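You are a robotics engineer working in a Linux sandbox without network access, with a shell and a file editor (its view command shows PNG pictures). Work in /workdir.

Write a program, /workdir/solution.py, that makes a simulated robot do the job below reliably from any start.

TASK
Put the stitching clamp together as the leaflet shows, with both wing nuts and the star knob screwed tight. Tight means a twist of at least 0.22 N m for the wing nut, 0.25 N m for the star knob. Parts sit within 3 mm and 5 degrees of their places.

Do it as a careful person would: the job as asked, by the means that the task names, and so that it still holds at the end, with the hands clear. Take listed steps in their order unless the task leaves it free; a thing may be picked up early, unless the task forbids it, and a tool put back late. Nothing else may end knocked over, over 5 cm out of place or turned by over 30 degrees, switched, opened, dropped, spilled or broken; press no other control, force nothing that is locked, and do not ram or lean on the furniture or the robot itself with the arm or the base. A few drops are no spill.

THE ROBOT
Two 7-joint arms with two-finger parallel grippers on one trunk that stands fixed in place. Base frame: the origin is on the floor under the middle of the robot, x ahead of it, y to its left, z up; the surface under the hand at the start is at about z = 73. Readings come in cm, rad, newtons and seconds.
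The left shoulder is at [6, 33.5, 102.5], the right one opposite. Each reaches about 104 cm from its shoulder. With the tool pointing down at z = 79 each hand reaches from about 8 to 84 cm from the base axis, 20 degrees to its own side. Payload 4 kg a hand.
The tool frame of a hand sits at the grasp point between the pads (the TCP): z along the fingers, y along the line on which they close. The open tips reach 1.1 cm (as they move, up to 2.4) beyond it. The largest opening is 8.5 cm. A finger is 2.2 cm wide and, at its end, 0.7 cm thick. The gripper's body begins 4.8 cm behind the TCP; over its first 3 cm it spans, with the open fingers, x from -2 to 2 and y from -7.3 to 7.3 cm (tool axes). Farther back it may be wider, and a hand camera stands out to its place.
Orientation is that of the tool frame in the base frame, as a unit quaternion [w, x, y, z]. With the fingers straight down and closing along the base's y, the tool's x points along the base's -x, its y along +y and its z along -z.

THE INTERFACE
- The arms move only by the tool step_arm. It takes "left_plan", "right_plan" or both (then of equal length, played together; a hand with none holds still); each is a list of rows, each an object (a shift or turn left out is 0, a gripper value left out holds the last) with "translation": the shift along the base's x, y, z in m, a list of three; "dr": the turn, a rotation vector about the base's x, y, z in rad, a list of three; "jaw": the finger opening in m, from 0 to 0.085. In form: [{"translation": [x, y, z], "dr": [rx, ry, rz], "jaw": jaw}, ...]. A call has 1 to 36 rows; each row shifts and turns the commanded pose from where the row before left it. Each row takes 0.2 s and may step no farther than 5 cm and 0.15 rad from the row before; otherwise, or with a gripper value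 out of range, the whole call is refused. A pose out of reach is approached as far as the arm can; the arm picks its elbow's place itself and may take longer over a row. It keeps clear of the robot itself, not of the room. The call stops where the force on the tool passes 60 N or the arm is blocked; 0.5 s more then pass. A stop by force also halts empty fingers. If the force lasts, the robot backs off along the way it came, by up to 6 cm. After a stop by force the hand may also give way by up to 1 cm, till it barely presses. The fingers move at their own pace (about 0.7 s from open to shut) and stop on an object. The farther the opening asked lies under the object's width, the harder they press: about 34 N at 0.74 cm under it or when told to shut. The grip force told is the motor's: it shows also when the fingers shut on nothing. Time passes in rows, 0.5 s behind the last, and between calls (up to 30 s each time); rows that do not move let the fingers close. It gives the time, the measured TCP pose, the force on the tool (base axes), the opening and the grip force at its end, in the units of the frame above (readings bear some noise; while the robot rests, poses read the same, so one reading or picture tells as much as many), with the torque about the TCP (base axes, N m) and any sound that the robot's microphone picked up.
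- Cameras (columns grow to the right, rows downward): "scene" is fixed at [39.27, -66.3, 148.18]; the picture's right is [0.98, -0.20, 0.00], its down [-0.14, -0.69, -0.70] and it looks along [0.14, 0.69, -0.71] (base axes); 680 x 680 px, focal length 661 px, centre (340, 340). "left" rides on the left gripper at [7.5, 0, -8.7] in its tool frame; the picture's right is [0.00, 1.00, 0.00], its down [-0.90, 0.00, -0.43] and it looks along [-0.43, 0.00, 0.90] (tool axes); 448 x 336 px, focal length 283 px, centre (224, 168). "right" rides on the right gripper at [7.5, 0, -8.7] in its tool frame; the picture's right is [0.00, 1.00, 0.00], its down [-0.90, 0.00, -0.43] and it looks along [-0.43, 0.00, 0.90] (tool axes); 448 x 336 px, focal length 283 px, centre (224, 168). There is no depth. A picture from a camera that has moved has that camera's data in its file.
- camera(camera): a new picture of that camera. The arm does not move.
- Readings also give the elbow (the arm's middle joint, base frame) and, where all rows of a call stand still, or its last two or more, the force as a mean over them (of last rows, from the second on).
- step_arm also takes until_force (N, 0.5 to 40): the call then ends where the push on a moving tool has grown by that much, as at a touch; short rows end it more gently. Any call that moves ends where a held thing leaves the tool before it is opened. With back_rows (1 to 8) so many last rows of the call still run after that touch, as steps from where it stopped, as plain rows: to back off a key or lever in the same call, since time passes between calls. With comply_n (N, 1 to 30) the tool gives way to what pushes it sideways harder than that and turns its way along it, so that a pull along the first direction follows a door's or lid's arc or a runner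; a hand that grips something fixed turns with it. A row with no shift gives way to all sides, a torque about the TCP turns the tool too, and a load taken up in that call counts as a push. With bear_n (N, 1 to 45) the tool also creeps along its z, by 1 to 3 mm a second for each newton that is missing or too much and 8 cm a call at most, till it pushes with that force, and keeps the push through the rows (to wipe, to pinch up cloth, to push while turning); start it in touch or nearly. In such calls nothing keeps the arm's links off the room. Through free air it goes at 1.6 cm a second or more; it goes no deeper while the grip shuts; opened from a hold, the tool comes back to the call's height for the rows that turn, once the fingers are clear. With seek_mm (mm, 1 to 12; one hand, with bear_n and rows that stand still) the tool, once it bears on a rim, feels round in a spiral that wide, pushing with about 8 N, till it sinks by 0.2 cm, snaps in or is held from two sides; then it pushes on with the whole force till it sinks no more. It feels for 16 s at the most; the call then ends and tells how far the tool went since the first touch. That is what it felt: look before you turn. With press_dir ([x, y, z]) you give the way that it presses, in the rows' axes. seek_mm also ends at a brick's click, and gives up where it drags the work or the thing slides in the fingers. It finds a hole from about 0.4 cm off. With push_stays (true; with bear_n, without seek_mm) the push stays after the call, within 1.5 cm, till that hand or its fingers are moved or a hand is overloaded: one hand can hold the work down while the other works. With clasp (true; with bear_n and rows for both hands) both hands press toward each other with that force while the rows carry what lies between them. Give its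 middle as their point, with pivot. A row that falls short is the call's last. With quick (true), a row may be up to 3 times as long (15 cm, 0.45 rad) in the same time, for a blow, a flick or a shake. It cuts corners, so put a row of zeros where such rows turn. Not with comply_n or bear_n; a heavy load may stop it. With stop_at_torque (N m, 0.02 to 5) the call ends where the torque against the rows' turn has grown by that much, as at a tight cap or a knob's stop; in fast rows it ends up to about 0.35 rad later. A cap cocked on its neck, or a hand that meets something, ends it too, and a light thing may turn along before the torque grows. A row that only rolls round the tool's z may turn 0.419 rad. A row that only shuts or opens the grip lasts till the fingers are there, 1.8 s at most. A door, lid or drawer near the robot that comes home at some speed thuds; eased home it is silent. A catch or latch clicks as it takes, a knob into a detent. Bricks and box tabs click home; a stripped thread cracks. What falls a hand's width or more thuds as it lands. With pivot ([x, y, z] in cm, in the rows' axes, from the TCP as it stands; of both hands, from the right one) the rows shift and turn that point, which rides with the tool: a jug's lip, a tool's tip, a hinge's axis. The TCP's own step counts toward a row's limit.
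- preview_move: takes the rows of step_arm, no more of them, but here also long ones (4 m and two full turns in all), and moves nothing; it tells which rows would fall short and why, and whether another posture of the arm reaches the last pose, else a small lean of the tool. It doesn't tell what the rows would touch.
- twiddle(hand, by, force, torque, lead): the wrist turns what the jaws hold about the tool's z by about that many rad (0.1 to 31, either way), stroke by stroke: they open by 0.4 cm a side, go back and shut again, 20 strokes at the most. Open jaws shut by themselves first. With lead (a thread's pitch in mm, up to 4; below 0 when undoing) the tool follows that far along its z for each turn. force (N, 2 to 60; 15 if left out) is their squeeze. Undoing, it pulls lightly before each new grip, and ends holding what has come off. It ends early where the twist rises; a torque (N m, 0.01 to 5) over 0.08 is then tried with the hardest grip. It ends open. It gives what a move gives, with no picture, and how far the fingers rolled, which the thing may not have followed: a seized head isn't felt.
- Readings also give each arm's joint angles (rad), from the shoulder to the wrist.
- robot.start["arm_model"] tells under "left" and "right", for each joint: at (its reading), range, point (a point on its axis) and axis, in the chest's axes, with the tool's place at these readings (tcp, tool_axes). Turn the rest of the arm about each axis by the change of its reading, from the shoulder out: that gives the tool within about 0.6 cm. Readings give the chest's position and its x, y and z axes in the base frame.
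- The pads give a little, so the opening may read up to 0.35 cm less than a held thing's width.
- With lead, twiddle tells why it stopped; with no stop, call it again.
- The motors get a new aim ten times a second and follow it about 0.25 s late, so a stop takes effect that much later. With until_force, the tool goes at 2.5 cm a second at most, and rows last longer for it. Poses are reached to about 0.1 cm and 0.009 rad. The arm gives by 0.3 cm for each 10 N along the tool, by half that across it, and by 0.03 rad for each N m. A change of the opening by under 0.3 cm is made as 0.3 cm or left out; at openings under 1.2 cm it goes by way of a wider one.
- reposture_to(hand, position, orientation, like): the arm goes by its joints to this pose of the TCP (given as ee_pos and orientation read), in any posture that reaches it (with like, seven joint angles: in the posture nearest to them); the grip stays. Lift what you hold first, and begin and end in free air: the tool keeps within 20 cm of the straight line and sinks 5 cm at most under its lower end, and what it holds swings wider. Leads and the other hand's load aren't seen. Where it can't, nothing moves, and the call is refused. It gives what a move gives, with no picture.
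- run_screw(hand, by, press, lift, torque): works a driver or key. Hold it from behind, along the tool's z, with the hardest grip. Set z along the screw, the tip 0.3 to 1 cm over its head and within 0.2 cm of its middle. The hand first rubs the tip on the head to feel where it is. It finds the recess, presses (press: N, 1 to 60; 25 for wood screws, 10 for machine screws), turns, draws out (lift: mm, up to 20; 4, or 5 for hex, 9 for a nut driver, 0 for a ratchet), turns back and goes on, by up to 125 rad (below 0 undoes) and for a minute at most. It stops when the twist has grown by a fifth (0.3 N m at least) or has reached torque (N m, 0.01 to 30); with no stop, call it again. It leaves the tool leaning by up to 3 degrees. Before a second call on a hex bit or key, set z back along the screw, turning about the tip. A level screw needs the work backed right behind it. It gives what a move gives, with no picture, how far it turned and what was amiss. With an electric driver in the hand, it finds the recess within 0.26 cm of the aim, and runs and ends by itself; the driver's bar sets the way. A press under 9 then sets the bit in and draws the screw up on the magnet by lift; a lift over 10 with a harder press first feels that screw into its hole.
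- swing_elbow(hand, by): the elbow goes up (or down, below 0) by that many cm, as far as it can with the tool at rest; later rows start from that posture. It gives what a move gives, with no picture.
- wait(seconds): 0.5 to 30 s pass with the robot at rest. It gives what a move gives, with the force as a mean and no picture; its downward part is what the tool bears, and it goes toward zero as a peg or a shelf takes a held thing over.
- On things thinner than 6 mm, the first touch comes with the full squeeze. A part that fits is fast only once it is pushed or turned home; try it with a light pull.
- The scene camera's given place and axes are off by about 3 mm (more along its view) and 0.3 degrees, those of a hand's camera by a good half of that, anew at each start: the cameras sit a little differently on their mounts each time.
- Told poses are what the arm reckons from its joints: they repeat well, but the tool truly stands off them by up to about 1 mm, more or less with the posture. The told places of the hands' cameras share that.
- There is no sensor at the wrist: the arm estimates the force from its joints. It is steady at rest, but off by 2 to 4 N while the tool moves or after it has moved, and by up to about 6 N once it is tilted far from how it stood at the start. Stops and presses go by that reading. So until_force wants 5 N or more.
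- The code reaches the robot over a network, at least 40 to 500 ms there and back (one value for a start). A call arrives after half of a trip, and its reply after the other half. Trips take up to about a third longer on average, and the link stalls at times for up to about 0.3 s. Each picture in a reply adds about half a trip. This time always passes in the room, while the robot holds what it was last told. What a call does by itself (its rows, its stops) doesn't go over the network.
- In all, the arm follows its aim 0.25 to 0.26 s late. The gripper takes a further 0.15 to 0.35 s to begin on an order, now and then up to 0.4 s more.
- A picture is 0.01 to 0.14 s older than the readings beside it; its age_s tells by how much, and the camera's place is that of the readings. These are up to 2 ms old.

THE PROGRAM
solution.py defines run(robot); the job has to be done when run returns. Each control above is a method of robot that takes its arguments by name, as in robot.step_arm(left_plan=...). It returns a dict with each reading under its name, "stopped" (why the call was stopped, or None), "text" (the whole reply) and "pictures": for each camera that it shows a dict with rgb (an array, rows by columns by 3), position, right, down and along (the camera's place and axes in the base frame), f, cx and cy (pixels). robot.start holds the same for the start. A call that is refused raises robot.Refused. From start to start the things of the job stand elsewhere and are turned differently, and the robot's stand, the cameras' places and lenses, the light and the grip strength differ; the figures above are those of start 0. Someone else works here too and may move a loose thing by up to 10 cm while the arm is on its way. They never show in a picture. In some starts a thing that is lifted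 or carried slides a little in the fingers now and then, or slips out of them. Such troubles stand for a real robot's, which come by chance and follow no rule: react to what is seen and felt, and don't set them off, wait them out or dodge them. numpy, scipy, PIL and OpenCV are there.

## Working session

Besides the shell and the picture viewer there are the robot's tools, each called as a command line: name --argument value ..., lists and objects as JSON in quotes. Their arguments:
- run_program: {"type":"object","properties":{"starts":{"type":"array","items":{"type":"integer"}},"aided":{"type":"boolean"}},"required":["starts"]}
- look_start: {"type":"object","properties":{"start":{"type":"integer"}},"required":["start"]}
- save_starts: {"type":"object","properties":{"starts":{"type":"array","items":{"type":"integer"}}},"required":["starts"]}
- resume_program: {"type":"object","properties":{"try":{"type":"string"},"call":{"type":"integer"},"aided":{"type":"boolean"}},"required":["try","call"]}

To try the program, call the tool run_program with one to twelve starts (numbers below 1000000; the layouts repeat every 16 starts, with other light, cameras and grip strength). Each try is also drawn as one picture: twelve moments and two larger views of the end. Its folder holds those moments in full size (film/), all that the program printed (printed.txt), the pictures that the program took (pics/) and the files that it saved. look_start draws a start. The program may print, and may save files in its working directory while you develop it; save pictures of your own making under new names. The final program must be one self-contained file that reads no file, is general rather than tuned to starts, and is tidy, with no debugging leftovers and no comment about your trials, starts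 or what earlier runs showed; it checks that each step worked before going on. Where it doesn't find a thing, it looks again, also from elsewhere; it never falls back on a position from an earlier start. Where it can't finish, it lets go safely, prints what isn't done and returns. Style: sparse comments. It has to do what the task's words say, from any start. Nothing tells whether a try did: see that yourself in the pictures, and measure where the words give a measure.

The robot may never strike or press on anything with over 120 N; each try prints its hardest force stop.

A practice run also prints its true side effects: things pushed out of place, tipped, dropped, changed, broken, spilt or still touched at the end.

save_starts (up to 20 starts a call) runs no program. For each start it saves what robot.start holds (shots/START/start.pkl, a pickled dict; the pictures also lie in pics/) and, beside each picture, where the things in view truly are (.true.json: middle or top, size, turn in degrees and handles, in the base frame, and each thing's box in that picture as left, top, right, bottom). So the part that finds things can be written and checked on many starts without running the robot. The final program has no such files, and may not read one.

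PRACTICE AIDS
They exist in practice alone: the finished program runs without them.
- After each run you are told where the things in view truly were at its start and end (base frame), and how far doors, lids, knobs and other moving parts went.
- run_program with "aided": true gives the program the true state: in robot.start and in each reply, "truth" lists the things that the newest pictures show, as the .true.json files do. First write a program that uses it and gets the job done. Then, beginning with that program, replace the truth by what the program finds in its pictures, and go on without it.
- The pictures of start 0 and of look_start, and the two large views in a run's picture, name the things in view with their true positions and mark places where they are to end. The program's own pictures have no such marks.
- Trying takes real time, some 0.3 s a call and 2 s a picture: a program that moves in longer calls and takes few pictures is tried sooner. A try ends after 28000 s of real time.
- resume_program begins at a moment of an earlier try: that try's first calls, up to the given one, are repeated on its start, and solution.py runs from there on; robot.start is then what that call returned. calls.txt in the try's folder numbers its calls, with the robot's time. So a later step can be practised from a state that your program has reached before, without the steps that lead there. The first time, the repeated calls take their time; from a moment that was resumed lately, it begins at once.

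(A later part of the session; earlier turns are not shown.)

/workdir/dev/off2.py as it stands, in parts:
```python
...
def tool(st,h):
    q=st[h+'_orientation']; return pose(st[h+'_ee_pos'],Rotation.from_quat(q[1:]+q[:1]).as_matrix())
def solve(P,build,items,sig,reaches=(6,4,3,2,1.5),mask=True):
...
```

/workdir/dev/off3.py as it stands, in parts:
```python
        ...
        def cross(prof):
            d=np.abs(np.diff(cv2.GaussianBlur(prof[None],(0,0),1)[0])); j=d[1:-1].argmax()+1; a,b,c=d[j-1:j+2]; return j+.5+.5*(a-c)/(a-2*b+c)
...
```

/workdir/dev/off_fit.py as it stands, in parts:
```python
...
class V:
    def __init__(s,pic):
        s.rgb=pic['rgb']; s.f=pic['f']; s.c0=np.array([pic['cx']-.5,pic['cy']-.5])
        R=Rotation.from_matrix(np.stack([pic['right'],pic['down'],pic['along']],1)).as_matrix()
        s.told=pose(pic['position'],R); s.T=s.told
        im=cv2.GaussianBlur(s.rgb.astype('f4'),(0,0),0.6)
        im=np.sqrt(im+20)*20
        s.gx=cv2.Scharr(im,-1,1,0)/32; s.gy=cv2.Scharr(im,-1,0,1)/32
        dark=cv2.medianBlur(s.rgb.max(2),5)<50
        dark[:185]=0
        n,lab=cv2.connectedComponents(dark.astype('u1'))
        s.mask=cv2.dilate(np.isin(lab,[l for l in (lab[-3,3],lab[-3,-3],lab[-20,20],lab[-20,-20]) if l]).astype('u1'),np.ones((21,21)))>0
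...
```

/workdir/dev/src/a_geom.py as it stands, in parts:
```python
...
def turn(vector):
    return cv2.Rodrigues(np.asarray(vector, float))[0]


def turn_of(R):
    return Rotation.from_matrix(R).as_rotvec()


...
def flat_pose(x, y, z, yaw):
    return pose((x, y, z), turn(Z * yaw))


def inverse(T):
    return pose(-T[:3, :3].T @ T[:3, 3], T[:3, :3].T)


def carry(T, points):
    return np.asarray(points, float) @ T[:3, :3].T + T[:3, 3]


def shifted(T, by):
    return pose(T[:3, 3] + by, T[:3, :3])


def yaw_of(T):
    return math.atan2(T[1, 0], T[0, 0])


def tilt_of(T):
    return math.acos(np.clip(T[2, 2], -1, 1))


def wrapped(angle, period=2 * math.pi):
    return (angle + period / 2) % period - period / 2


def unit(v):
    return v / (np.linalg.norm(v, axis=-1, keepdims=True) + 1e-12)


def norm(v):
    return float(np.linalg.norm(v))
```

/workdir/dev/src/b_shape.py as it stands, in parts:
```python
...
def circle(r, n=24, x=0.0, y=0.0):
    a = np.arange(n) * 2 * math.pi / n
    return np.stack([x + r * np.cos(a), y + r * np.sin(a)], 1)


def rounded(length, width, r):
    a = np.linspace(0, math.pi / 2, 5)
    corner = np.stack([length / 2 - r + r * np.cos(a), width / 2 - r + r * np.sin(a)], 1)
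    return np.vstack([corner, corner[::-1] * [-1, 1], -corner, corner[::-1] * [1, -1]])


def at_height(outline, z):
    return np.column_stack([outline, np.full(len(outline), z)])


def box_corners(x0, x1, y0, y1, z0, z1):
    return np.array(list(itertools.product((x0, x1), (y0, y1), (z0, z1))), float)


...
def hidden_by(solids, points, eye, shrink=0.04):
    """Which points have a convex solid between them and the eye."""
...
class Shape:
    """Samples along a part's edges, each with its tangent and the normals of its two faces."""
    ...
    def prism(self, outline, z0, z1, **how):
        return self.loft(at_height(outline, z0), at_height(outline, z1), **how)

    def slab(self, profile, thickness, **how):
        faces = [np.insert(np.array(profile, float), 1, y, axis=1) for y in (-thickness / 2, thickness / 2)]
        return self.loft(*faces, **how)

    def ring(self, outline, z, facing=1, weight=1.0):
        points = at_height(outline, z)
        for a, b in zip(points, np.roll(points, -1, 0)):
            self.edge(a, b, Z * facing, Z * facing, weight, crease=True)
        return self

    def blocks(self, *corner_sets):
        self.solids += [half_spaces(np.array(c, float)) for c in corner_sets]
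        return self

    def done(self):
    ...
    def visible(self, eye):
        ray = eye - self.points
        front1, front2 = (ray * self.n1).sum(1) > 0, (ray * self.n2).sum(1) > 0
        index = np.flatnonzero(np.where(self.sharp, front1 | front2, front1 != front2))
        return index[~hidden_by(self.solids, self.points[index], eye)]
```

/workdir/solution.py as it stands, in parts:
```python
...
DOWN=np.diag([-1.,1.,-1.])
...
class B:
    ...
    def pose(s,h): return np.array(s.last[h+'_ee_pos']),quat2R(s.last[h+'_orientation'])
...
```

View /workdir/v/a.png

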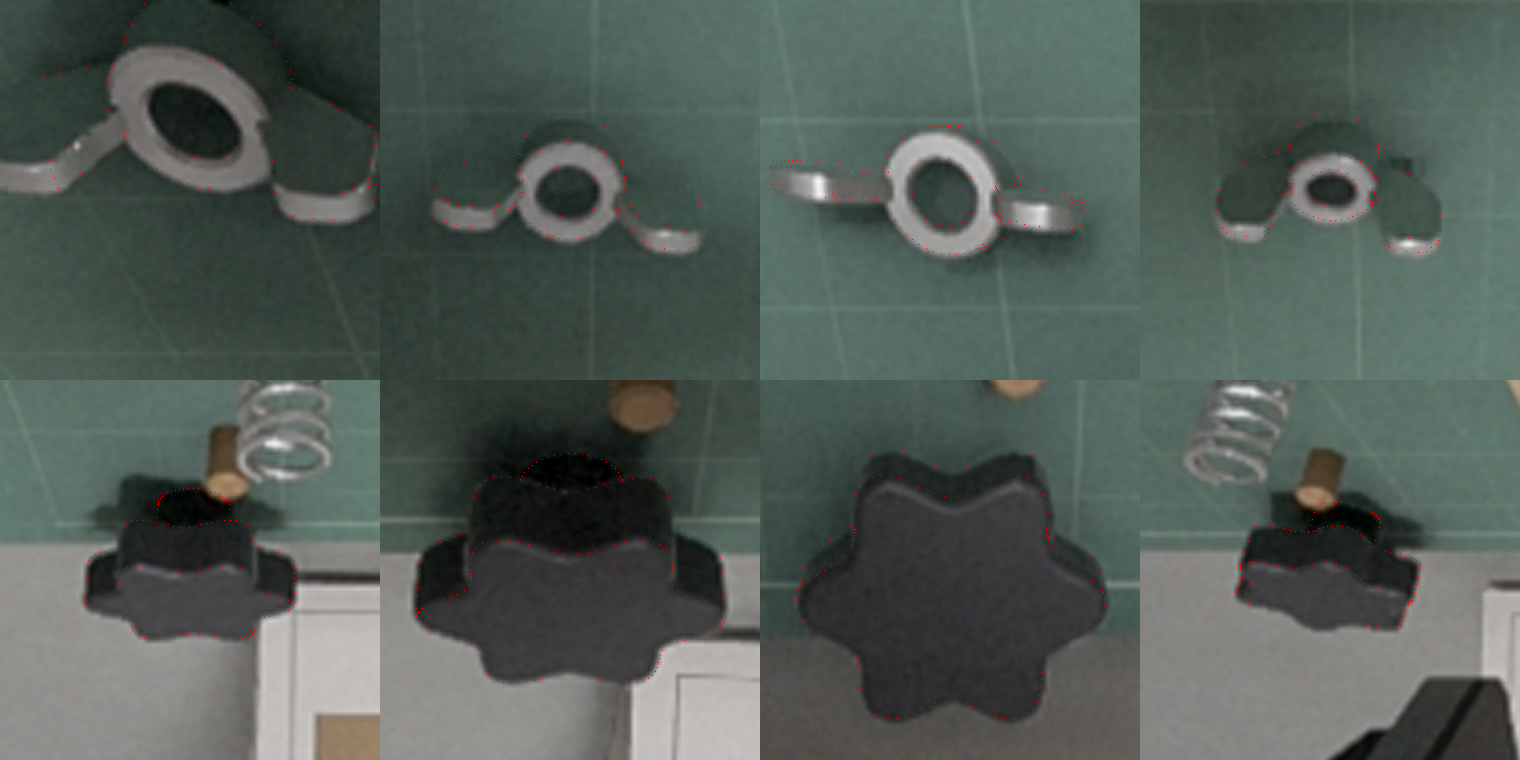

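```bash
cd /workdir/dev; cat > src/c_parts.py <<'E'


# ---------------------------------------------------------------- the parts, each with z up from the face it rests on

BOLTS = (-10.75, -4.25, 4.75)
BOLT_TOP = 8.17
PINS_X, PINS_TOP = 15.0, 3.35
BOARD_THICKNESS = 1.5


def across(profile, half_width):
    return [(x, y, z) for x, z in profile for y in (-half_width, half_width)]


def bolted_jaw():
    s = Shape(0.4)
    tip = [(10.25, 1.76), (12.25, 0), (17.25, 2.0), (17.25, 2.98), (12.75, 2.98)]
    s.slab([(-17.25, 0), *tip[1:], tip[0], (-17.25, 1.76)], 5.0, solid=False)
    s.blocks(box_corners(-17.25, 12.25, -2.5, 2.5, 0, 1.76), across(tip, 2.5))
    s.step = 0.15
    for x in BOLTS:
        s.prism(circle(0.395, 24, x), 5.7, BOLT_TOP - 0.12, rims=(0, 0))
        s.ring(circle(0.31, 12, x), BOLT_TOP)
    return s.done()


def drilled_jaw():
    s = Shape(0.4)
    tip = [(8.5, 0), (11.1, -1.22), (15.5, -1.22), (15.5, -0.2), (10.5, 1.78)]
    s.slab([(-15.5, 0), *tip, (-15.5, 1.78)], 5.0, solid=False)
    s.blocks(box_corners(-15.5, 10.5, -2.5, 2.5, 0, 1.78), across(tip, 2.5), box_corners(11.1, 15.4, -2.5, 2.5, -1.62, -1.22))
    s.step = 0.1
    for x in BOLTS:
        s.ring(circle(0.44, 16, x - 1.75), 1.78)
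    return s.done()


def plate(length, width, thickness, corner, hole, hole_x):
    s = Shape(0.25).prism(rounded(length, width, corner), 0, thickness, rims=(0.5, 1))
    s.step = 0.1
    for x in (-hole_x, hole_x):
        s.ring(circle(hole, 16, x), thickness).ring(circle(hole, 16, x), 0, -1)
    return s.done()


def washer():
    s = Shape(0.15).prism(circle(1.195, 36), 0, 0.2, rims=(0.3, 1))
    return s.ring(circle(0.445, 16), 0.2).ring(circle(0.445, 16), 0, -1).done()


def wing_nut():
    s = Shape(0.12).prism(circle(0.77), 0, 1.0, rims=(0.3, 1), sides=0.4)
    s.ring(circle(0.43, 16), 1.0).ring(circle(0.43, 16), 0, -1)
    wing = np.array([(0.7, 0.27), (1.83, 0.97), (1.88, 1.4), (1.86, 1.78), (1.62, 2.0), (1.08, 2.0), (0.68, 1.0)])
    for side in (-1, 1):
        s.slab(wing * [side, 1], 0.31, rims=(0.7, 0.7), sides=0.7)
    return s.done()


def star_knob():
    a = np.arange(60) * math.pi / 30
    s = Shape(0.15).prism(circle(1, 60) * (1.9 + 0.3 * np.cos(6 * a))[:, None], 1.35, 2.38, solid=False)
    lobes = np.array([(2.2, 0), (2.0, 0.42), (1.35, 0.75), (-1.35, 0.75), (-2.0, 0.42)])
    lobes = np.vstack([at_height(np.vstack([lobes, -lobes]), z) for z in (1.35, 2.38)])
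    s.blocks(*(lobes @ turn(Z * k * math.pi / 3) for k in range(3)))
    return s.prism(circle(0.8), 0, 1.35, rims=(0.5, 0), sides=0.5).done()


def spring():
    s = Shape(0.12).prism(circle(0.67), 0.06, 3.34, rims=(0.7, 1), sides=0.7)
    return s.ring(circle(0.5, 16), 3.34, weight=0.7).ring(circle(0.5, 16), 0.06, -1, 0.7).done()


SHAPES = {"bolted jaw": bolted_jaw(), "drilled jaw": drilled_jaw(), "jaw pad": plate(5, 4.3, 0.4, 0.48, 0.3, 1.3),
          "spacer": plate(12.5, 5, 3, 0.35, 0.45, 3.25), "shim": plate(12.5, 5, 0.4, 0.38, 0.45, 3.25),
          "spring": spring(), "washer": washer(), "wing nut": wing_nut(), "star knob": star_knob()}


# ---------------------------------------------------------------- the gripper, in its tool frame

def finger_reach(opening):
    return float(np.interp(opening, (0, 1, 2.4, 4, 5, 6, 7, 8.5), (2.45, 2.44, 2.38, 2.23, 2.08, 1.88, 1.63, 1.09)))


def gripper_boxes(opening):
    """Rows of x0, x1, y0, y1, z0, z1: the two pads first, then the rest of the fingers, the body and the cameras."""
    tip, half = finger_reach(opening), opening / 2
    finger = [(-1.1, 1.1, half, half + 0.72, tip - 3.8, tip), (-1.0, 1.0, half, half + 1.3, tip - 4.4, tip - 0.6),
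              (-1.6, 1.6, half, half + 3.3, tip - 6.5, tip - 4.2), (-2.0, 2.0, half, 6.4 + 0.13 * opening, -9.6, tip - 6.2)]
    boxes = [b for x0, x1, y0, y1, z0, z1 in finger for b in ((x0, x1, y0, y1, z0, z1), (x0, x1, -y1, -y0, z0, z1))]
    return np.array(boxes + [(-2, 2, -4.2, 4.2, -10, -4.8), (-4, 4, -4, 4, -34, -9.8), (-5.7, -3, -2.5, 2.5, -12.5, -8.1),
                             (6.5, 10.1, -1.8, 1.8, -12.5, -8.1), (3, 8.2, -5, 5, -19, -12.5)])
E
cat > src/d_vision.py <<'E'


# ---------------------------------------------------------------- fitting shapes to pictures

def told_camera(picture):
    axes = np.stack([picture["right"], picture["down"], picture["along"]], 1)
    return pose(picture["position"], Rotation.from_matrix(axes).as_matrix())


def moved_solids(solids, T):
    out = []
    for planes in solids:
        normals = planes[:, :3] @ T[:3, :3].T
        out.append(np.column_stack([normals, planes[:, 3] - normals @ T[:3, 3]]))
    return out


def box_solid(box):
    return np.column_stack([np.repeat(np.eye(3), 2, 0) * np.tile([-1, 1], 3)[:, None], np.array(box) * np.tile([1, -1], 3)])


class View:
    """A picture with its camera's pose and, for a hand's camera, the tool pose and the fingers that block it."""

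    def __init__(self, picture, hand=None):
        self.rgb, self.f = np.asarray(picture["rgb"])[..., :3], picture["f"]
        self.centre = np.array([picture["cx"], picture["cy"]]) - 0.5
        self.size = np.array(self.rgb.shape[1::-1])
        self.hand, self.camera, self.fingers = hand, told_camera(picture), []
        if hand:
            self.tool, self.opening = self.camera @ inverse(hand.told_mount), hand.opening
            boxes = gripper_boxes(self.opening)[:9] + [-0.2, 0.2, -0.2, 0.2, 0, 0.2]
            self.fingers = moved_solids([box_solid(b) for b in boxes], self.tool)
            self.remount()
        smooth = 20 * np.sqrt(cv2.GaussianBlur(self.rgb.astype(np.float32), (0, 0), 0.7) + 20)
        self.gx, self.gy = cv2.Scharr(smooth, -1, 1, 0) / 32, cv2.Scharr(smooth, -1, 0, 1) / 32
        self.grain = float(np.median(np.linalg.norm(self.gx[::3, ::3], axis=2)))

    def remount(self):
        self.camera = self.tool @ self.hand.mount

    def project(self, points):
        q = (np.asarray(points, float) - self.camera[:3, 3]) @ self.camera[:3, :3]
        return q[..., :2] / np.maximum(q[..., 2:], 1e-3) * self.f + self.centre

    def rays(self, pixels):
        q = (np.asarray(pixels, float) - self.centre) / self.f
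        return unit(np.concatenate([q, np.ones_like(q[..., :1])], -1) @ self.camera[:3, :3].T)

    def holds(self, pixels, margin=4):
        return ((pixels > margin) & (pixels < self.size - 1 - margin)).all(-1)

    def nearest_edges(self, pixels, normals, reach):
        """For each pixel: how far along its normal the likeliest edge lies, and how strong that is."""
        steps = np.arange(-reach - 0.5, reach + 0.6, 0.5)
        sideways, slope = normals[:, ::-1] * [1, -1], 0
        for k in (-1, 0, 1):
            at = (pixels[:, None] + steps[:, None] * normals[:, None] + k * sideways[:, None]).astype(np.float32)
            gx, gy = (cv2.remap(g, at, None, cv2.INTER_CUBIC) for g in (self.gx, self.gy))
            slope = slope + gx * normals[:, None, :1] + gy * normals[:, None, 1:]
        strength = np.linalg.norm(slope, axis=2) / 3
        inner = strength[:, 1:-1]
        peak = (inner >= strength[:, :-2]) & (inner > strength[:, 2:])
        merit = peak * np.sqrt(inner) * np.exp(-0.5 * (steps[1:-1] / reach) ** 2)
        i, j = np.arange(len(pixels)), merit.argmax(1) + 1
        a, b, c = strength[i, j - 1], strength[i, j], strength[i, j + 1]
        return steps[j] + 0.25 * np.clip((a - c) / (a - 2 * b + c - 1e-9), -1, 1), b * (merit.max(1) > 0)

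    def outline(self, shape, T, blockers=()):
        """The shape's edge samples that this view shows: places, pixels, pixel normals and weights."""
        eye = self.camera[:3, 3]
        index = shape.visible(carry(inverse(T), eye))
        points = carry(T, shape.points[index])
        pixels = self.project(points)
        along = self.project(points + 0.01 * shape.tangents[index] @ T[:3, :3].T) - pixels
        seen = self.holds(pixels) & ~hidden_by([*self.fingers, *blockers], points, eye)
        foreshortening = np.linalg.norm(along, axis=1) * np.linalg.norm(points - eye, axis=1) / (0.01 * self.f)
        weights = shape.weights[index] * np.minimum(foreshortening, 1)
        return points[seen], pixels[seen], unit(along[seen])[:, ::-1] * [1, -1], weights[seen]

    def match(self, shape, T, reach, blockers=()):
        """Outline points, the pixels that a cm's shift moves each, their offsets to edges, weights and clarity."""
        points, pixels, normals, weights = self.outline(shape, T, blockers)
        if not len(points):
            return np.zeros((0, 3)), np.zeros((0, 3)), np.zeros(0), np.zeros(0), np.zeros(0)
        offsets, strength = self.nearest_edges(pixels, normals, reach)
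        depth = (points - self.camera[:3, 3]) @ self.camera[:3, 2]
        gain = np.column_stack([normals * self.f, -(normals * (pixels - self.centre)).sum(1)]) / depth[:, None]
        clarity = np.clip((strength - 2 * self.grain) / (4 + 3 * self.grain), 0, 1)
        return points, gain @ self.camera[:3, :3].T, offsets, weights, clarity


def robust_step(J, offsets, weights, so_far, reach):
    """A Gauss-Newton step in units of the prior's spread."""
    step = np.zeros(J.shape[1])
    for _ in range(5):
        w = weights / (1 + ((offsets - J @ step) / (0.3 * reach)) ** 2) / (0.5 * reach) ** 2
        step = np.linalg.solve((J.T * w) @ J + np.eye(len(step)), (J.T * w) @ offsets - so_far)
    return step


def nudged(T, about, change):
    R = turn(change[3:])
    return pose(about + R @ (T[:3, 3] - about) + change[:3], R @ T[:3, :3])


def agreement(shape, T, views, blockers=()):
    """The share of the visible outline that lies on an edge, and how much of the outline is visible."""
    _, _, offsets, weights, clarity = map(np.concatenate, zip(*(v.match(shape, T, 1.5, blockers) for v in views)))
    return float((weights * clarity * np.exp(-0.5 * (offsets / 0.9) ** 2)).sum() / (weights.sum() + 3)), float(weights.sum())


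def fit(shape, T, views, spread, reaches=(6, 4, 2.5, 1.5), blockers=(), axes=np.eye(3)):
    """Moves the shape onto the pictures' edges. spread: how far it may shift and turn along the given axes."""
    scale = np.kron(np.eye(2), axes) * spread
    so_far = np.zeros(6)
    for reach in reaches:
        points, gain, offsets, weights, clarity = map(np.concatenate, zip(*(v.match(shape, T, reach, blockers) for v in views)))
        middle = carry(T, shape.middle)
        J = np.hstack([gain, np.cross(points - middle, gain)]) @ scale
        step = robust_step(J, offsets, weights * clarity, so_far, reach)
        so_far += step
        T = nudged(T, middle, scale @ step)
    return T, agreement(shape, T, views, blockers)[0]


def calibrate(hand, views, bodies):
    """Refines the camera's place on the hand together with the poses of the (shape, pose) bodies it saw."""
    spread = np.array([0.12, 0.12, 0.12, 0.003, 0.003, 0.003] + [0.5, 0.5, 0.5, 0.004, 0.004, 0.03] * len(bodies))
    so_far, poses = np.zeros(len(spread)), [T for _, T in bodies]
    for reach in (5, 3, 2, 1.5, 1.5):
        rows = []
        for view, (k, (shape, _)) in itertools.product(views, enumerate(bodies)):
            points, gain, offsets, weights, clarity = view.match(shape, poses[k], reach)
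            J, R = np.zeros((len(points), len(spread))), view.camera[:3, :3]
            J[:, :6] = -np.hstack([gain @ R, np.cross(points - view.camera[:3, 3], gain) @ R])
            J[:, 6 * k + 6:6 * k + 12] = np.hstack([gain, np.cross(points - poses[k][:3, 3], gain)])
            rows.append((J * spread, offsets, weights * clarity))
        step = robust_step(*map(np.concatenate, zip(*rows)), so_far, reach)
        so_far += step
        change = (step * spread).reshape(-1, 6)
        hand.mount = hand.mount @ pose(change[0, :3], turn(change[0, 3:]))
        poses = [nudged(T, T[:3, 3], c) for T, c in zip(poses, change[1:])]
        for view in views:
            view.remount()
    return poses
E
cat > src/e_hand.py <<'E'


# ---------------------------------------------------------------- the hands

class Hand:
    def __init__(self, robot, name):
        self.robot, self.name, self.side = robot, name, 1 if name == "left" else -1
        self.read(robot.start)
        self.aim = self.tool
        self.told_mount = inverse(self.tool) @ told_camera(robot.start["pictures"][name])
        self.mount = self.told_mount
        self.shoulder = np.array(robot.start["arm_model"][name]["point"][1]) + robot.start["chest position"]

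    def read(self, reply):
        w, x, y, z = reply[self.name + "_orientation"]
        self.tool = pose(reply[self.name + "_ee_pos"], Rotation.from_quat([x, y, z, w]).as_matrix())
        self.opening, self.squeeze = reply[self.name + "_width"], reply[self.name + "_finger_force"]
        self.force, self.torque = np.array(reply[self.name + "_force"]), np.array(reply[self.name + "_wrist_torque"])
        self.joints = np.array(reply[self.name + "_joint angles"])
        self.stopped = reply["stopped"]
        self.reply = reply  #DEV

    def look(self):
        view = View(self.robot.camera(camera=self.name)["pictures"][self.name], self)
        keep(view)  #DEV
        return view

    def heading(self, T):
        """The tool's lean and its yaw, the latter counted within the range that the wrist can roll through."""
        lean = np.cross(-Z, T[:3, 2])
        lean = unit(lean) * math.atan2(norm(lean), -T[2, 2])
        out = T[:3, 3] - self.shoulder
        middle = math.atan2(out[1], out[0]) + self.side * 2.75
        return lean, middle + wrapped(yaw_of(turn(-lean) @ T[:3, :3] @ DOWN) - middle), middle

    def rows_to(self, goal, pace=4.5, start=None):
        """Rows along a straight line; a long roll is made first, by itself."""
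        start = self.aim if start is None else start
        (lean0, yaw0, _), (lean1, yaw1, _) = self.heading(start), self.heading(goal)
        shift, rows = goal[:3, 3] - start[:3, 3], []
        n = max(1, math.ceil(norm(shift) / pace), math.ceil(norm(lean1 - lean0) / 0.12))
        spare = math.sqrt(max(0.14 ** 2 - (norm(lean1 - lean0) / n) ** 2, 0)) * n * 0.8
        if abs(yaw1 - yaw0) > spare:
            roll = yaw1 - yaw0 - math.copysign(spare, yaw1 - yaw0)
            count = math.ceil(abs(roll) / 0.41)
            rows += [(np.zeros(3), -start[:3, 2] * roll / count)] * count
            yaw0 += roll
        steps = [turn(lean0 + (lean1 - lean0) * t) @ turn(Z * (yaw0 + (yaw1 - yaw0) * t)) for t in np.linspace(0, 1, n + 1)]
        return rows + [(shift / n, turn_of(b @ a.T)) for a, b in zip(steps, steps[1:])]

    def play(self, rows, **options):
        """Plays rows of (shift, turn[, opening]). True if all of them ran through."""
        for first in range(0, len(rows), 36):
            plan = []
            for shift, spin, *opening in rows[first:first + 36]:
                plan.append({"translation": [float(v) / 100 for v in shift], "dr": [float(v) for v in spin]})
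                if opening:
                    plan[-1]["jaw"] = float(np.clip(opening[0], 0, 8.5)) / 100
                self.aim = pose(self.aim[:3, 3] + shift, turn(spin) @ self.aim[:3, :3])
            self.read(self.robot.step_arm(**{self.name + "_plan": plan}, **options))
            log_move(self, plan, options)  #DEV
            astray = norm(self.aim[:3, 3] - self.tool[:3, 3]) > 0.35 or norm(turn_of(self.aim[:3, :3] @ self.tool[:3, :3].T)) > 0.03
            if self.stopped or astray:
                self.aim = self.tool
                return False
        return True

    def move(self, *goals, pace=4.5, opening=None, rest=0, **options):
        rows, start = [], self.aim
        for goal in goals:
            rows += self.rows_to(goal, pace, start)
            start = goal
        if opening is not None:
            rows[0] = (*rows[0], opening)
        return self.play(rows + [STILL] * rest, **options)

    def shift(self, by, **how):
        return self.move(shifted(self.aim, by), **how)

    def grip(self, opening, rest=1):
        return self.play([(*STILL, opening)] + [STILL] * rest)


STILL = (np.zeros(3), np.zeros(3))
E
cat > src/dev_log.py <<'E'


import pickle, time
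np.set_printoptions(precision=3, suppress=True, linewidth=220)
LOG = open("log.txt", "w")
KEPT = []
T0 = time.time()
def log(*a):
    print(*a, file=LOG, flush=True)
def P(T):
    return f"[{T[0,3]:.2f} {T[1,3]:.2f} {T[2,3]:.2f} y{math.degrees(yaw_of(T)):.1f} t{math.degrees(tilt_of(T)):.1f}]"
def log_move(h, plan, options):
    r = h.reply
    extra = {k: v for k, v in r.items() if not k.startswith(("left", "right", "chest")) and k not in ("text", "pictures", "truth", "clock", "stopped")}
    log(f"    {r['clock']:.1f} {h.name[0]} n{len(plan)} {h.tool[:3,3].round(2)} e{(h.tool[:3,3]-h.aim[:3,3]).round(2)} q7 {h.joints[6]:.2f} w{h.opening} {h.squeeze} F{h.force.round(1)} Tz{h.torque[2]}", options or "", (h.stopped or "")[:110], extra or "")
def keep(view):
    h = view.hand
    KEPT.append(dict(rgb=view.rgb, f=view.f, hand=h.name if h else None, camera=view.camera, tool=getattr(view, "tool", None), opening=getattr(view, "opening", None),
                     told_mount=h.told_mount if h else None, mount=h.mount if h else None))
    with open("views.pkl", "ab") as f:
        pickle.dump(KEPT[-1], f)
    view.number = len(KEPT) - 1
    log(f"    view {len(KEPT)-1}")
E
cat > e4.py <<'E'

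TRUE={'bolted clamp jaw':'bolted jaw','drilled clamp jaw':'drilled jaw','jaw pad':'jaw pad','spacer block':'spacer','leather shim':'shim','clamp spring':'spring','clamp washer':'washer','wing nut':'wing nut','star knob':'star knob'}
def truth(reply):
    out={}
    for t in reply['truth']:
        if t['name'] in TRUE:
            k=TRUE[t['name']]; z=t['foot_top_z'][0]+(1.65 if k=='drilled jaw' else 0)
            out.setdefault(k,[]).append(flat_pose(*t['centre'][:2],z,math.radians(t['yaw'])))
    return out
def down(p,yaw): return pose(p,turn(Z*yaw)@DOWN)
FLAT=[.3,.3,.3,.01,.01,.1]
def run(robot):
    H={n:Hand(robot,n) for n in('left','right')}; L,R=H['left'],H['right']
    T=truth(robot.start); base=T['bolted jaw'][0]; dj=T['drilled jaw'][0]
    def park(h): h.move(down([h.aim[0,3],h.aim[1,3],max(h.aim[2,3],95)],h.heading(h.aim)[1]),down([28,h.side*52,98],h.side*1.57))
    park(R)
    def calib(h):
        vs=[]
        for yaw in(1.0,2.6,4.2):
            c=(base[:3,3]+dj[:3,3])/2+[0,h.side*5,0]
            Tt=down([c[0],c[1],92],h.side*yaw); Tt=shifted(Tt,Tt[:3,0]*2)
            h.move(Tt,rest=3); vs.append(h.look())
        ps=calibrate(h,vs,[(SHAPES['bolted jaw'],base),(SHAPES['drilled jaw'],dj)])
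        log('calib',h.name,(inverse(h.told_mount)@h.mount)[:3,3],turn_of((inverse(h.told_mount)@h.mount)[:3,:3]),h.mount[:3,3],[P(p) for p in ps])
    def pick(h,kind,Tp,gyaw,width,tipz,gx=0,hover=2.5):
        sh=SHAPES[kind]; top=sh.hull[:,2].max()
        G=pose([gx,0,tipz+finger_reach(width)],turn(Z*gyaw)@DOWN)
        g=Tp@G; hi=pose([g[0,3],g[1,3],88],g[:3,:3]); op=min(8.5,width+2.0)
        h.move(shifted(hi,hi[:3,1]*5+hi[:3,0]*2),opening=op,rest=3); a=h.look()
        h.move(hi,shifted(g,Z*(top-tipz+hover)),rest=3); b=h.look()
        Tp,s=fit(sh,Tp,[a,b],FLAT); log('found',kind,P(Tp),s)
        Tp=flat_pose(*Tp[:3,3],yaw_of(Tp))
        g=Tp@G
        h.move(shifted(g,Z*(top-tipz+.5))); h.move(g,pace=1,rest=1,until_force=10)
        h.grip(0,2); held=inverse(h.tool)@Tp; held[1,3]=0
        log('held expected',P(held),h.opening)
        h.move(shifted(h.aim,Z*1),pace=.5)
        h.move(pose([*h.aim[:2,3],h.aim[2,3]-Tp[2,3]+base[2,3]+BOLT_TOP+1.5+(1.7 if kind=='drilled jaw' else 0)],h.aim[:3,:3]),rest=2)
        return in_hand(h,kind,held,h.look())
    def in_hand(h,kind,held,v):
        Th,s=fit(SHAPES[kind],v.tool@held,[v],[.2,.1,.3,.02,.05,.03],axes=v.tool[:3,:3]); log('  free z',P(inverse(v.tool)@Th),s)
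        Th,s=fit(SHAPES[kind],v.tool@held,[v],[.2,.1,.005,.005,.005,.03],axes=v.tool[:3,:3]); held=inverse(v.tool)@Th; log('  held',P(held),s); return held
    placed=[]
    def place(h,kind,held,seat,entry,side=6,release=True):
        nonlocal base
        g=base@seat@inverse(held); hi=pose([g[0,3],g[1,3],h.aim[2,3]],g[:3,:3])
        h.move(shifted(hi,base[:3,1]*-side*np.sign(base[0,1])+Z*2+hi[:3,0]*1.5),rest=3); v=h.look()
        held=in_hand(h,kind,held,v)
        bl=moved_solids(SHAPES[kind].solids,v.tool@held)+[s for k,S in placed for s in moved_solids(SHAPES[k].solids,base@S)]
        base,s=fit(SHAPES['bolted jaw'],base,[v],[.3,.3,.1,.002,.002,.02],blockers=bl); log('base',P(base),s)
        base=flat_pose(*base[:3,3],yaw_of(base))
        g=base@seat@inverse(held); up=entry-seat[2,3]
        h.move(pose([g[0,3],g[1,3],h.aim[2,3]],g[:3,:3]),shifted(g,Z*(up+.6)),rest=2); h.look()
        log('seat z',g[2,3],'entry z',g[2,3]+up)
        if not release: return g
        h.move(shifted(g,-Z*.3),pace=.5,until_force=12); log('left to go',h.tool[2,3]-g[2,3]); h.look()
        h.grip(h.opening+1.5); h.move(shifted(h.aim,Z*(up+4)),rest=2); v=h.look()
        Tq,s=fit(SHAPES[kind],base@seat,[v],[.2,.2,.2,.03,.03,.05]); log('PLACED',kind,P(inverse(base@seat)@Tq),s)
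        placed.append((kind,seat))
    calib(L)
    hp=math.pi/2
    # yaws: part yaw is -90 deg
    held=pick(L,'jaw pad',T['jaw pad'][0],hp*2,4.3,0.0); place(L,'jaw pad',held,flat_pose(15,0,2.98,hp),PINS_TOP)
    held=pick(L,'spacer',T['spacer'][0],0,5,1.0); place(L,'spacer',held,flat_pose(-7.5,0,1.76,math.pi),BOLT_TOP)
    held=pick(L,'shim',T['shim'][0],math.pi,5,-0.2); place(L,'shim',held,flat_pose(-7.5,0,4.76,0),BOLT_TOP)
    park(L); calib(R)
    sp=flat_pose(*T['spring'][0][:3,3],-hp)
    held=pick(R,'spring',sp,0,1.35,1.4); place(R,'spring',held,flat_pose(4.75,0,1.76,0),BOLT_TOP)
    held=pick(R,'drilled jaw',dj,0,5,0.1,gx=-1); place(R,'drilled jaw',held,flat_pose(1.75,0,5.16,0),BOLT_TOP)
    for i in range(3):
        held=pick(R,'washer',T['washer'][i],0,2.4,-0.15); place(R,'washer',held,flat_pose(BOLTS[i],0,6.94,0),BOLT_TOP)
    held=pick(R,'wing nut',T['wing nut'][0],0,1.5,0.25); g=place(R,'wing nut',held,flat_pose(BOLTS[1],0,7.14,0),BOLT_TOP,release=False)
    R.move(shifted(g,-Z*.3),pace=.2,until_force=6); R.look(); log('left to go',R.tool[2,3]-g[2,3])
    log('real',time.time()-T0)
E
cat > build.sh <<'E'
#!/bin/bash
cd /workdir/dev; cat src/[a-z]_*.py src/dev_log.py "$@" > ../solution.py
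E
chmod +x build.sh; ./build.sh e4.py; cd /tmp && python3 -c "
import time;t=time.time();exec(open('/workdir/solution.py').read());print(time.time()-t,{k:len(s.points) for k,s in SHAPES.items()})"
```

```text
0.5050415992736816 {'bolted jaw': 1632, 'drilled jaw': 506, 'jaw pad': 252, 'spacer': 656, 'shim': 456, 'spring': 760, 'washer': 140, 'wing nut': 526, 'star knob': 876}
```

run_program --starts '[2]' --aided true

```text
start 2: the program ran to its end; ended at 235 s after 182 calls; force stops 0; side effects: clamp shim is still touched; clamp top is still touched; clamp nut is still touched; picture: runs/005_start2/film.png
truly, at the start (base frame, cm): bolted clamp jaw middle [46.5, 0.4, 78.6], turned -90.0 degrees; spacer block middle [55.1, 31.3, 76.0], turned 157.0 degrees; leather shim middle [42.0, 27.1, 75.5], turned -90.0 degrees; jaw pad middle [33.0, 27.1, 75.5], turned -90.0 degrees; clamp spring middle [47.7, -22.8, 76.2], turned -34.0 degrees; drilled clamp jaw middle [35.5, 0.6, 77.0], turned -90.0 degrees; clamp washer middle [33.0, -21.4, 75.4], turned -90.0 degrees; clamp washer middle [33.0, -26.9, 75.4], turned -90.0 degrees; clamp washer middle [33.0, -32.4, 75.4], turned -90.0 degrees; wing nut middle [40.9, -28.2, 75.5], turned -97.0 degrees; wing nut middle [29.9, -36.8, 74.0], turned 169.0 degrees; star knob middle [55.6, -24.8, 75.7], turned 30.0 degrees; stitching clamp work board middle [42.5, -0.4, 74.9], turned -90.0 degrees; stitching clamp leaflet middle [72.5, -2.9, 86.3], turned -93.0 degrees
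truly, at the end (base frame, cm): bolted clamp jaw middle [46.5, 0.4, 78.6], turned -90.0 degrees; spacer block middle [46.6, 7.9, 77.8], turned 90.0 degrees; leather shim middle [47.3, 7.6, 81.8], turned -92.0 degrees; jaw pad middle [46.8, -15.1, 78.1], turned 0.0 degrees; clamp spring middle [46.4, -4.3, 78.0], turned -37.0 degrees; drilled clamp jaw middle [47.5, -1.6, 81.6], turned -97.0 degrees; clamp washer middle [54.6, 11.1, 74.6], turned -96.0 degrees; clamp washer middle [44.6, 5.1, 79.4], turned -135.0 degrees; clamp washer middle [39.3, -2.3, 74.6], turned 134.0 degrees; wing nut middle [46.7, 4.8, 85.3], turned -90.0 degrees; wing nut middle [29.9, -36.8, 74.0], turned 169.0 degrees; stitching clamp work board middle [42.5, -0.4, 74.9], turned -90.0 degrees; stitching clamp leaflet middle [72.5, -2.9, 86.3], turned -93.0 degrees
```

```bash
cd /workdir; grep -v -E "^    (view|[0-9])" runs/005*/log.txt | cut -c1-200; grep -E "stopped|until" runs/005*/log.txt | cut -c1-150
```

```text
calib left [-0.064  0.026  0.034] [0.    0.001 0.001] [ 7.318 -0.095 -8.61 ] ['[46.65 0.19 74.70 y-90.2 t0.1]', '[35.68 0.50 77.14 y-90.2 t0.4]']
found jaw pad [33.22 27.04 75.45 y-90.3 t0.4] 0.8797941262006022
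held expected [-0.01 0.00 2.21 y-0.2 t179.9] 4.31
  free z [-0.07 -0.04 2.24 y0.3 t177.1] 0.6234150010446308
  held [-0.15 -0.02 2.21 y-0.3 t179.8] 0.8541652027596791
  free z [-0.08 -0.03 2.24 y-0.1 t177.0] 0.6416208904545937
  held [-0.16 -0.04 2.21 y-0.6 t179.5] 0.8631304534712961
base [46.70 0.18 74.66 y-90.1 t0.1] 0.9220084859249653
seat z 79.85380740925943 entry z 80.22380740925944
left to go 0.39619259074056856
PLACED jaw pad [0.23 -0.16 0.17 y-0.2 t3.0] 0.708930260530457
found spacer [55.30 31.26 74.55 y157.0 t0.1] 0.818474138813678
held expected [0.05 0.00 3.09 y179.6 t179.6] 4.99
  free z [-0.02 -0.02 2.95 y179.7 t177.7] 0.4626431851644923
  held [0.11 -0.02 3.09 y179.7 t179.9] 0.4021414204707092
  free z [0.00 -0.01 2.93 y179.9 t178.0] 0.4329056942668381
  held [0.13 -0.02 3.09 y179.9 t179.7] 0.40960543172704733
base [46.65 0.22 74.68 y-90.2 t0.0] 0.8172855647684049
seat z 79.52959372247312 entry z 85.93959372247312
left to go -0.08959372247312558
PLACED spacer [0.13 -0.10 -0.11 y-0.2 t0.8] 0.8103252250567115
found shim [42.24 27.02 75.42 y-90.2 t0.4] 0.9375527759541454
held expected [-0.04 0.00 1.87 y-0.3 t179.5] 4.99
  free z [-0.21 -0.03 1.88 y0.0 t179.3] 0.8791176424238124
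  held [-0.21 -0.03 1.87 y0.0 t179.4] 0.8799538544065121
  free z [-0.21 -0.03 1.87 y-0.1 t179.5] 0.8616103695716142
  held [-0.21 -0.03 1.87 y-0.1 t179.5] 0.8592250200932985
base [46.70 0.28 74.66 y-90.3 t0.0] 0.7682227078383503
seat z 81.28751260253568 entry z 84.69751260253568
left to go 3.3424873974643106
PLACED shim [-0.07 -0.42 0.12 y-0.2 t0.8] 0.40129869327473155
calib right [0.037 0.047 0.026] [0.001 0.001 0.   ] [ 7.367  0.134 -8.737] ['[46.62 0.49 74.55 y-90.2 t0.2]', '[35.65 0.71 77.00 y-90.1 t0.4]']
found spring [47.88 -22.71 74.72 y-89.4 t1.0] 0.80554188919072
held expected [0.06 0.00 3.74 y-179.8 t179.8] 1.41
  free z [-0.18 0.03 3.95 y-179.8 t178.9] 0.5780198245576785
  held [-0.01 -0.02 3.74 y-179.9 t179.8] 0.509790534956067
  free z [-0.05 0.05 3.68 y-179.9 t179.0] 0.5021766328627366
  held [-0.06 0.03 3.74 y-179.9 t179.7] 0.4799281156126497
base [46.69 0.40 74.43 y-90.6 t0.0] 0.6334582550181608
seat z 79.93117719709285 entry z 86.34117719709285
left to go 0.27882280290714334
PLACED spring [0.08 -0.02 -0.10 y0.2 t1.1] 0.6364247739367437
found drilled jaw [35.63 0.68 76.93 y-90.1 t0.3] 0.9373672810510048
held expected [-1.00 0.00 2.31 y179.9 t179.8] 4.99
  free z [-1.12 0.10 2.36 y-179.9 t179.5] 0.855993936693569
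  held [-1.11 0.10 2.32 y-179.9 t179.8] 0.8074626386096391
  free z [-1.12 0.10 2.36 y-179.9 t179.6] 0.8219853362402386
  held [-1.12 0.11 2.32 y-180.0 t179.8] 0.7806914935317789
base [46.65 0.38 74.42 y-90.5 t0.0] 0.4111776930578556
seat z 81.90345837735782 entry z 84.91345837735783
left to go 2.666541622642171
PLACED drilled jaw [0.01 -0.13 0.04 y-0.4 t0.9] 0.19457658892079402
found washer [33.16 -21.29 75.36 y-89.9 t0.3] 0.9298924606696992
held expected [-0.00 0.00 2.26 y179.9 t179.7] 2.29
  free z [-0.16 0.12 2.31 y179.9 t179.2] 0.6829642907068446
  held [-0.12 0.11 2.26 y179.9 t179.8] 0.6703218565474309
  free z [-0.20 0.13 2.32 y179.9 t179.0] 0.5982737228149063
  held [-0.16 0.10 2.26 y179.9 t179.8] 0.5912898404556396
base [46.95 0.42 74.38 y-89.1 t0.0] 0.5448854710528841
seat z 83.58021568199862 entry z 84.81021568199863
left to go 3.6697843180013763
PLACED washer [0.01 0.05 0.03 y0.0 t0.4] 0.2968966724957372
found washer [33.16 -26.84 75.32 y-89.8 t0.4] 0.9243486007209781
held expected [0.13 0.00 2.16 y180.0 t179.5] 2.29
  free z [0.05 0.09 2.16 y-180.0 t179.6] 0.7361768773440972
  held [0.04 0.09 2.16 y-180.0 t179.6] 0.721784815753311
  free z [-0.05 0.10 2.24 y-180.0 t177.8] 0.6275311771064969
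  held [0.02 0.10 2.16 y180.0 t179.5] 0.613507025552725
base [46.89 0.39 74.31 y-89.5 t0.1] 0.6702735274725087
seat z 83.41452187596383 entry z 84.64452187596383
left to go 3.345478124036177
PLACED washer [0.02 -0.09 0.03 y0.0 t0.4] 0.33615536020446357
found washer [33.18 -32.26 75.45 y-89.8 t0.2] 0.9182323988617711
held expected [0.09 0.00 2.18 y180.0 t179.9] 2.29
  free z [-0.13 0.08 2.33 y180.0 t176.7] 0.6990094078392538
  held [0.01 0.09 2.18 y180.0 t179.8] 0.668897051207746
  free z [-0.11 0.08 2.31 y180.0 t177.4] 0.7271147588847596
  held [0.02 0.09 2.18 y180.0 t179.8] 0.6902305427031614
base [46.68 0.40 74.40 y-90.5 t0.0] 0.6087456910368924
seat z 83.52113539687933 entry z 84.75113539687933
left to go 2.828864603120664
PLACED washer [0.12 -0.15 0.04 y-0.0 t0.2] 0.27852026602242097
found wing nut [41.04 -28.18 74.35 y-97.1 t0.1] 0.8032687324275827
held expected [-0.03 0.00 2.63 y-179.8 t179.8] 1.52
  free z [-0.16 0.10 2.60 y-179.7 t179.3] 0.7495479456775805
  held [-0.19 0.12 2.63 y-179.7 t180.0] 0.7451139308674795
  free z [-0.22 0.11 2.65 y-179.3 t179.5] 0.7297101108173547
  held [-0.20 0.12 2.63 y-179.3 t180.0] 0.7012563269725847
base [46.68 0.37 74.34 y-90.9 t0.1] 0.5855525508559518
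seat z 84.10366111510629 entry z 85.13366111510629
left to go 2.266338884893713
real 415.9672632217407
    20.7 l n2 [33.21 27.02 77.67] e[-0.01 -0.02  0.04] q7 1.38 w6.31 0.0 F[ 1.3 -1.3  0.8] Tz-0.1 {'until_force': 10}  
    33.7 l n3 [ 46.87 -14.9   80.25] e[ 0.03 -0.05  0.7 ] q7 -0.62 w4.29 26.3 F[-0.8 -0.8  1.7] Tz-0.1 {'until_force': 12} stopped in row 3 (left hand
    46.0 l n4 [55.25 31.27 77.67] e[-0.05  0.01  0.04] q7 0.62 w7.04 0.0 F[-0.4 -0.9  0.7] Tz-0.09 {'until_force': 10}  
    60.2 l n15 [46.65  7.77 79.44] e[-0.   -0.06  0.21] q7 0.88 w4.99 26.5 F[ 0.5 -0.7  4.4] Tz-0.04 {'until_force': 12}  
    71.9 l n3 [42.2  26.97 77.3 ] e[-0.04 -0.05  0.  ] q7 1.26 w7.04 0.1 F[-1.  -1.3  0.9] Tz-0.05 {'until_force': 10}  
    82.8 l n9 [46.78  7.48 84.63] e[ 0.07 -0.07  3.64] q7 0.89 w4.99 26.6 F[ 0.2 -1.   1.3] Tz-0.06 {'until_force': 12} stopped in row 4 (left hand): 
    109.3 r n4 [ 47.74 -22.77  78.46] e[-0.14 -0.06 -0.08] q7 1.03 w3.32 0.0 F[-1.4 -1.5  0.1] Tz0.1 {'until_force': 10}  
    122.7 r n15 [46.52 -4.41 80.21] e[-0.08 -0.1   0.58] q7 0.68 w1.41 26.9 F[-0.2 -0.7 -1. ] Tz0.18 {'until_force': 12} stopped in row 15 (right hand
    133.6 r n4 [35.58  1.64 79.19] e[-0.05 -0.04  0.08] q7 0.39 w7.0 0.0 F[-0.2 -0.9 -2.6] Tz0.16 {'until_force': 10}  
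    144.2 r n8 [46.53 -0.31 84.57] e[-0.   -0.06  2.97] q7 0.64 w4.99 26.6 F[-1.5 -0.8  0.9] Tz0.23 {'until_force': 12} stopped in row 5 (right hand):
    154.8 r n2 [ 33.1 -21.3  77.6] e[-0.06 -0.01  0.01] q7 0.72 w4.49 0.0 F[-0.2  0.6 -0.7] Tz0.08 {'until_force': 10}  
    166.1 r n8 [46.81 11.54 87.25] e[0.14 0.22 3.97] q7 0.55 w2.29 26.9 F[-0.4  0.8 -1. ] Tz0.01 {'until_force': 12} stopped in row 3 (right hand): th
    177.6 r n2 [ 32.91 -26.95  77.47] e[-0.25 -0.11 -0.08] q7 0.87 w4.4 0.0 F[ 1.4 -1.6 -1.5] Tz0.02 {'until_force': 10}  
    188.9 r n8 [47.18  4.77 86.76] e[0.42 0.13 3.65] q7 0.57 w2.29 26.1 F[-2.3  0.3  0.8] Tz0.01 {'until_force': 12} stopped in row 3 (right hand): th
    200.2 r n2 [ 33.01 -32.34  77.61] e[-0.17 -0.08 -0.07] q7 1.06 w4.4 0.0 F[ 0.2 -2.7 -0.9] Tz0.17 {'until_force': 10}  
    211.3 r n7 [46.89 -4.49 86.35] e[ 0.35 -0.14  3.13] q7 0.63 w2.29 26.5 F[0.2 0.  0.5] Tz0.02 {'until_force': 12} stopped in row 3 (right hand): th
    222.8 r n4 [ 41.   -28.14  76.98] e[-0.04  0.04 -0.04] q7 0.87 w3.52 0.0 F[ 0.  -0.6  0.7] Tz0.16 {'until_force': 10}  
    234.5 r n14 [46.69  4.79 86.37] e[ 0.07 -0.03  2.57] q7 0.56 w1.52 27.1 F[ 1.4 -0.5  0.6] Tz0.05 {'until_force': 6} stopped in row 4 (right hand):
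```

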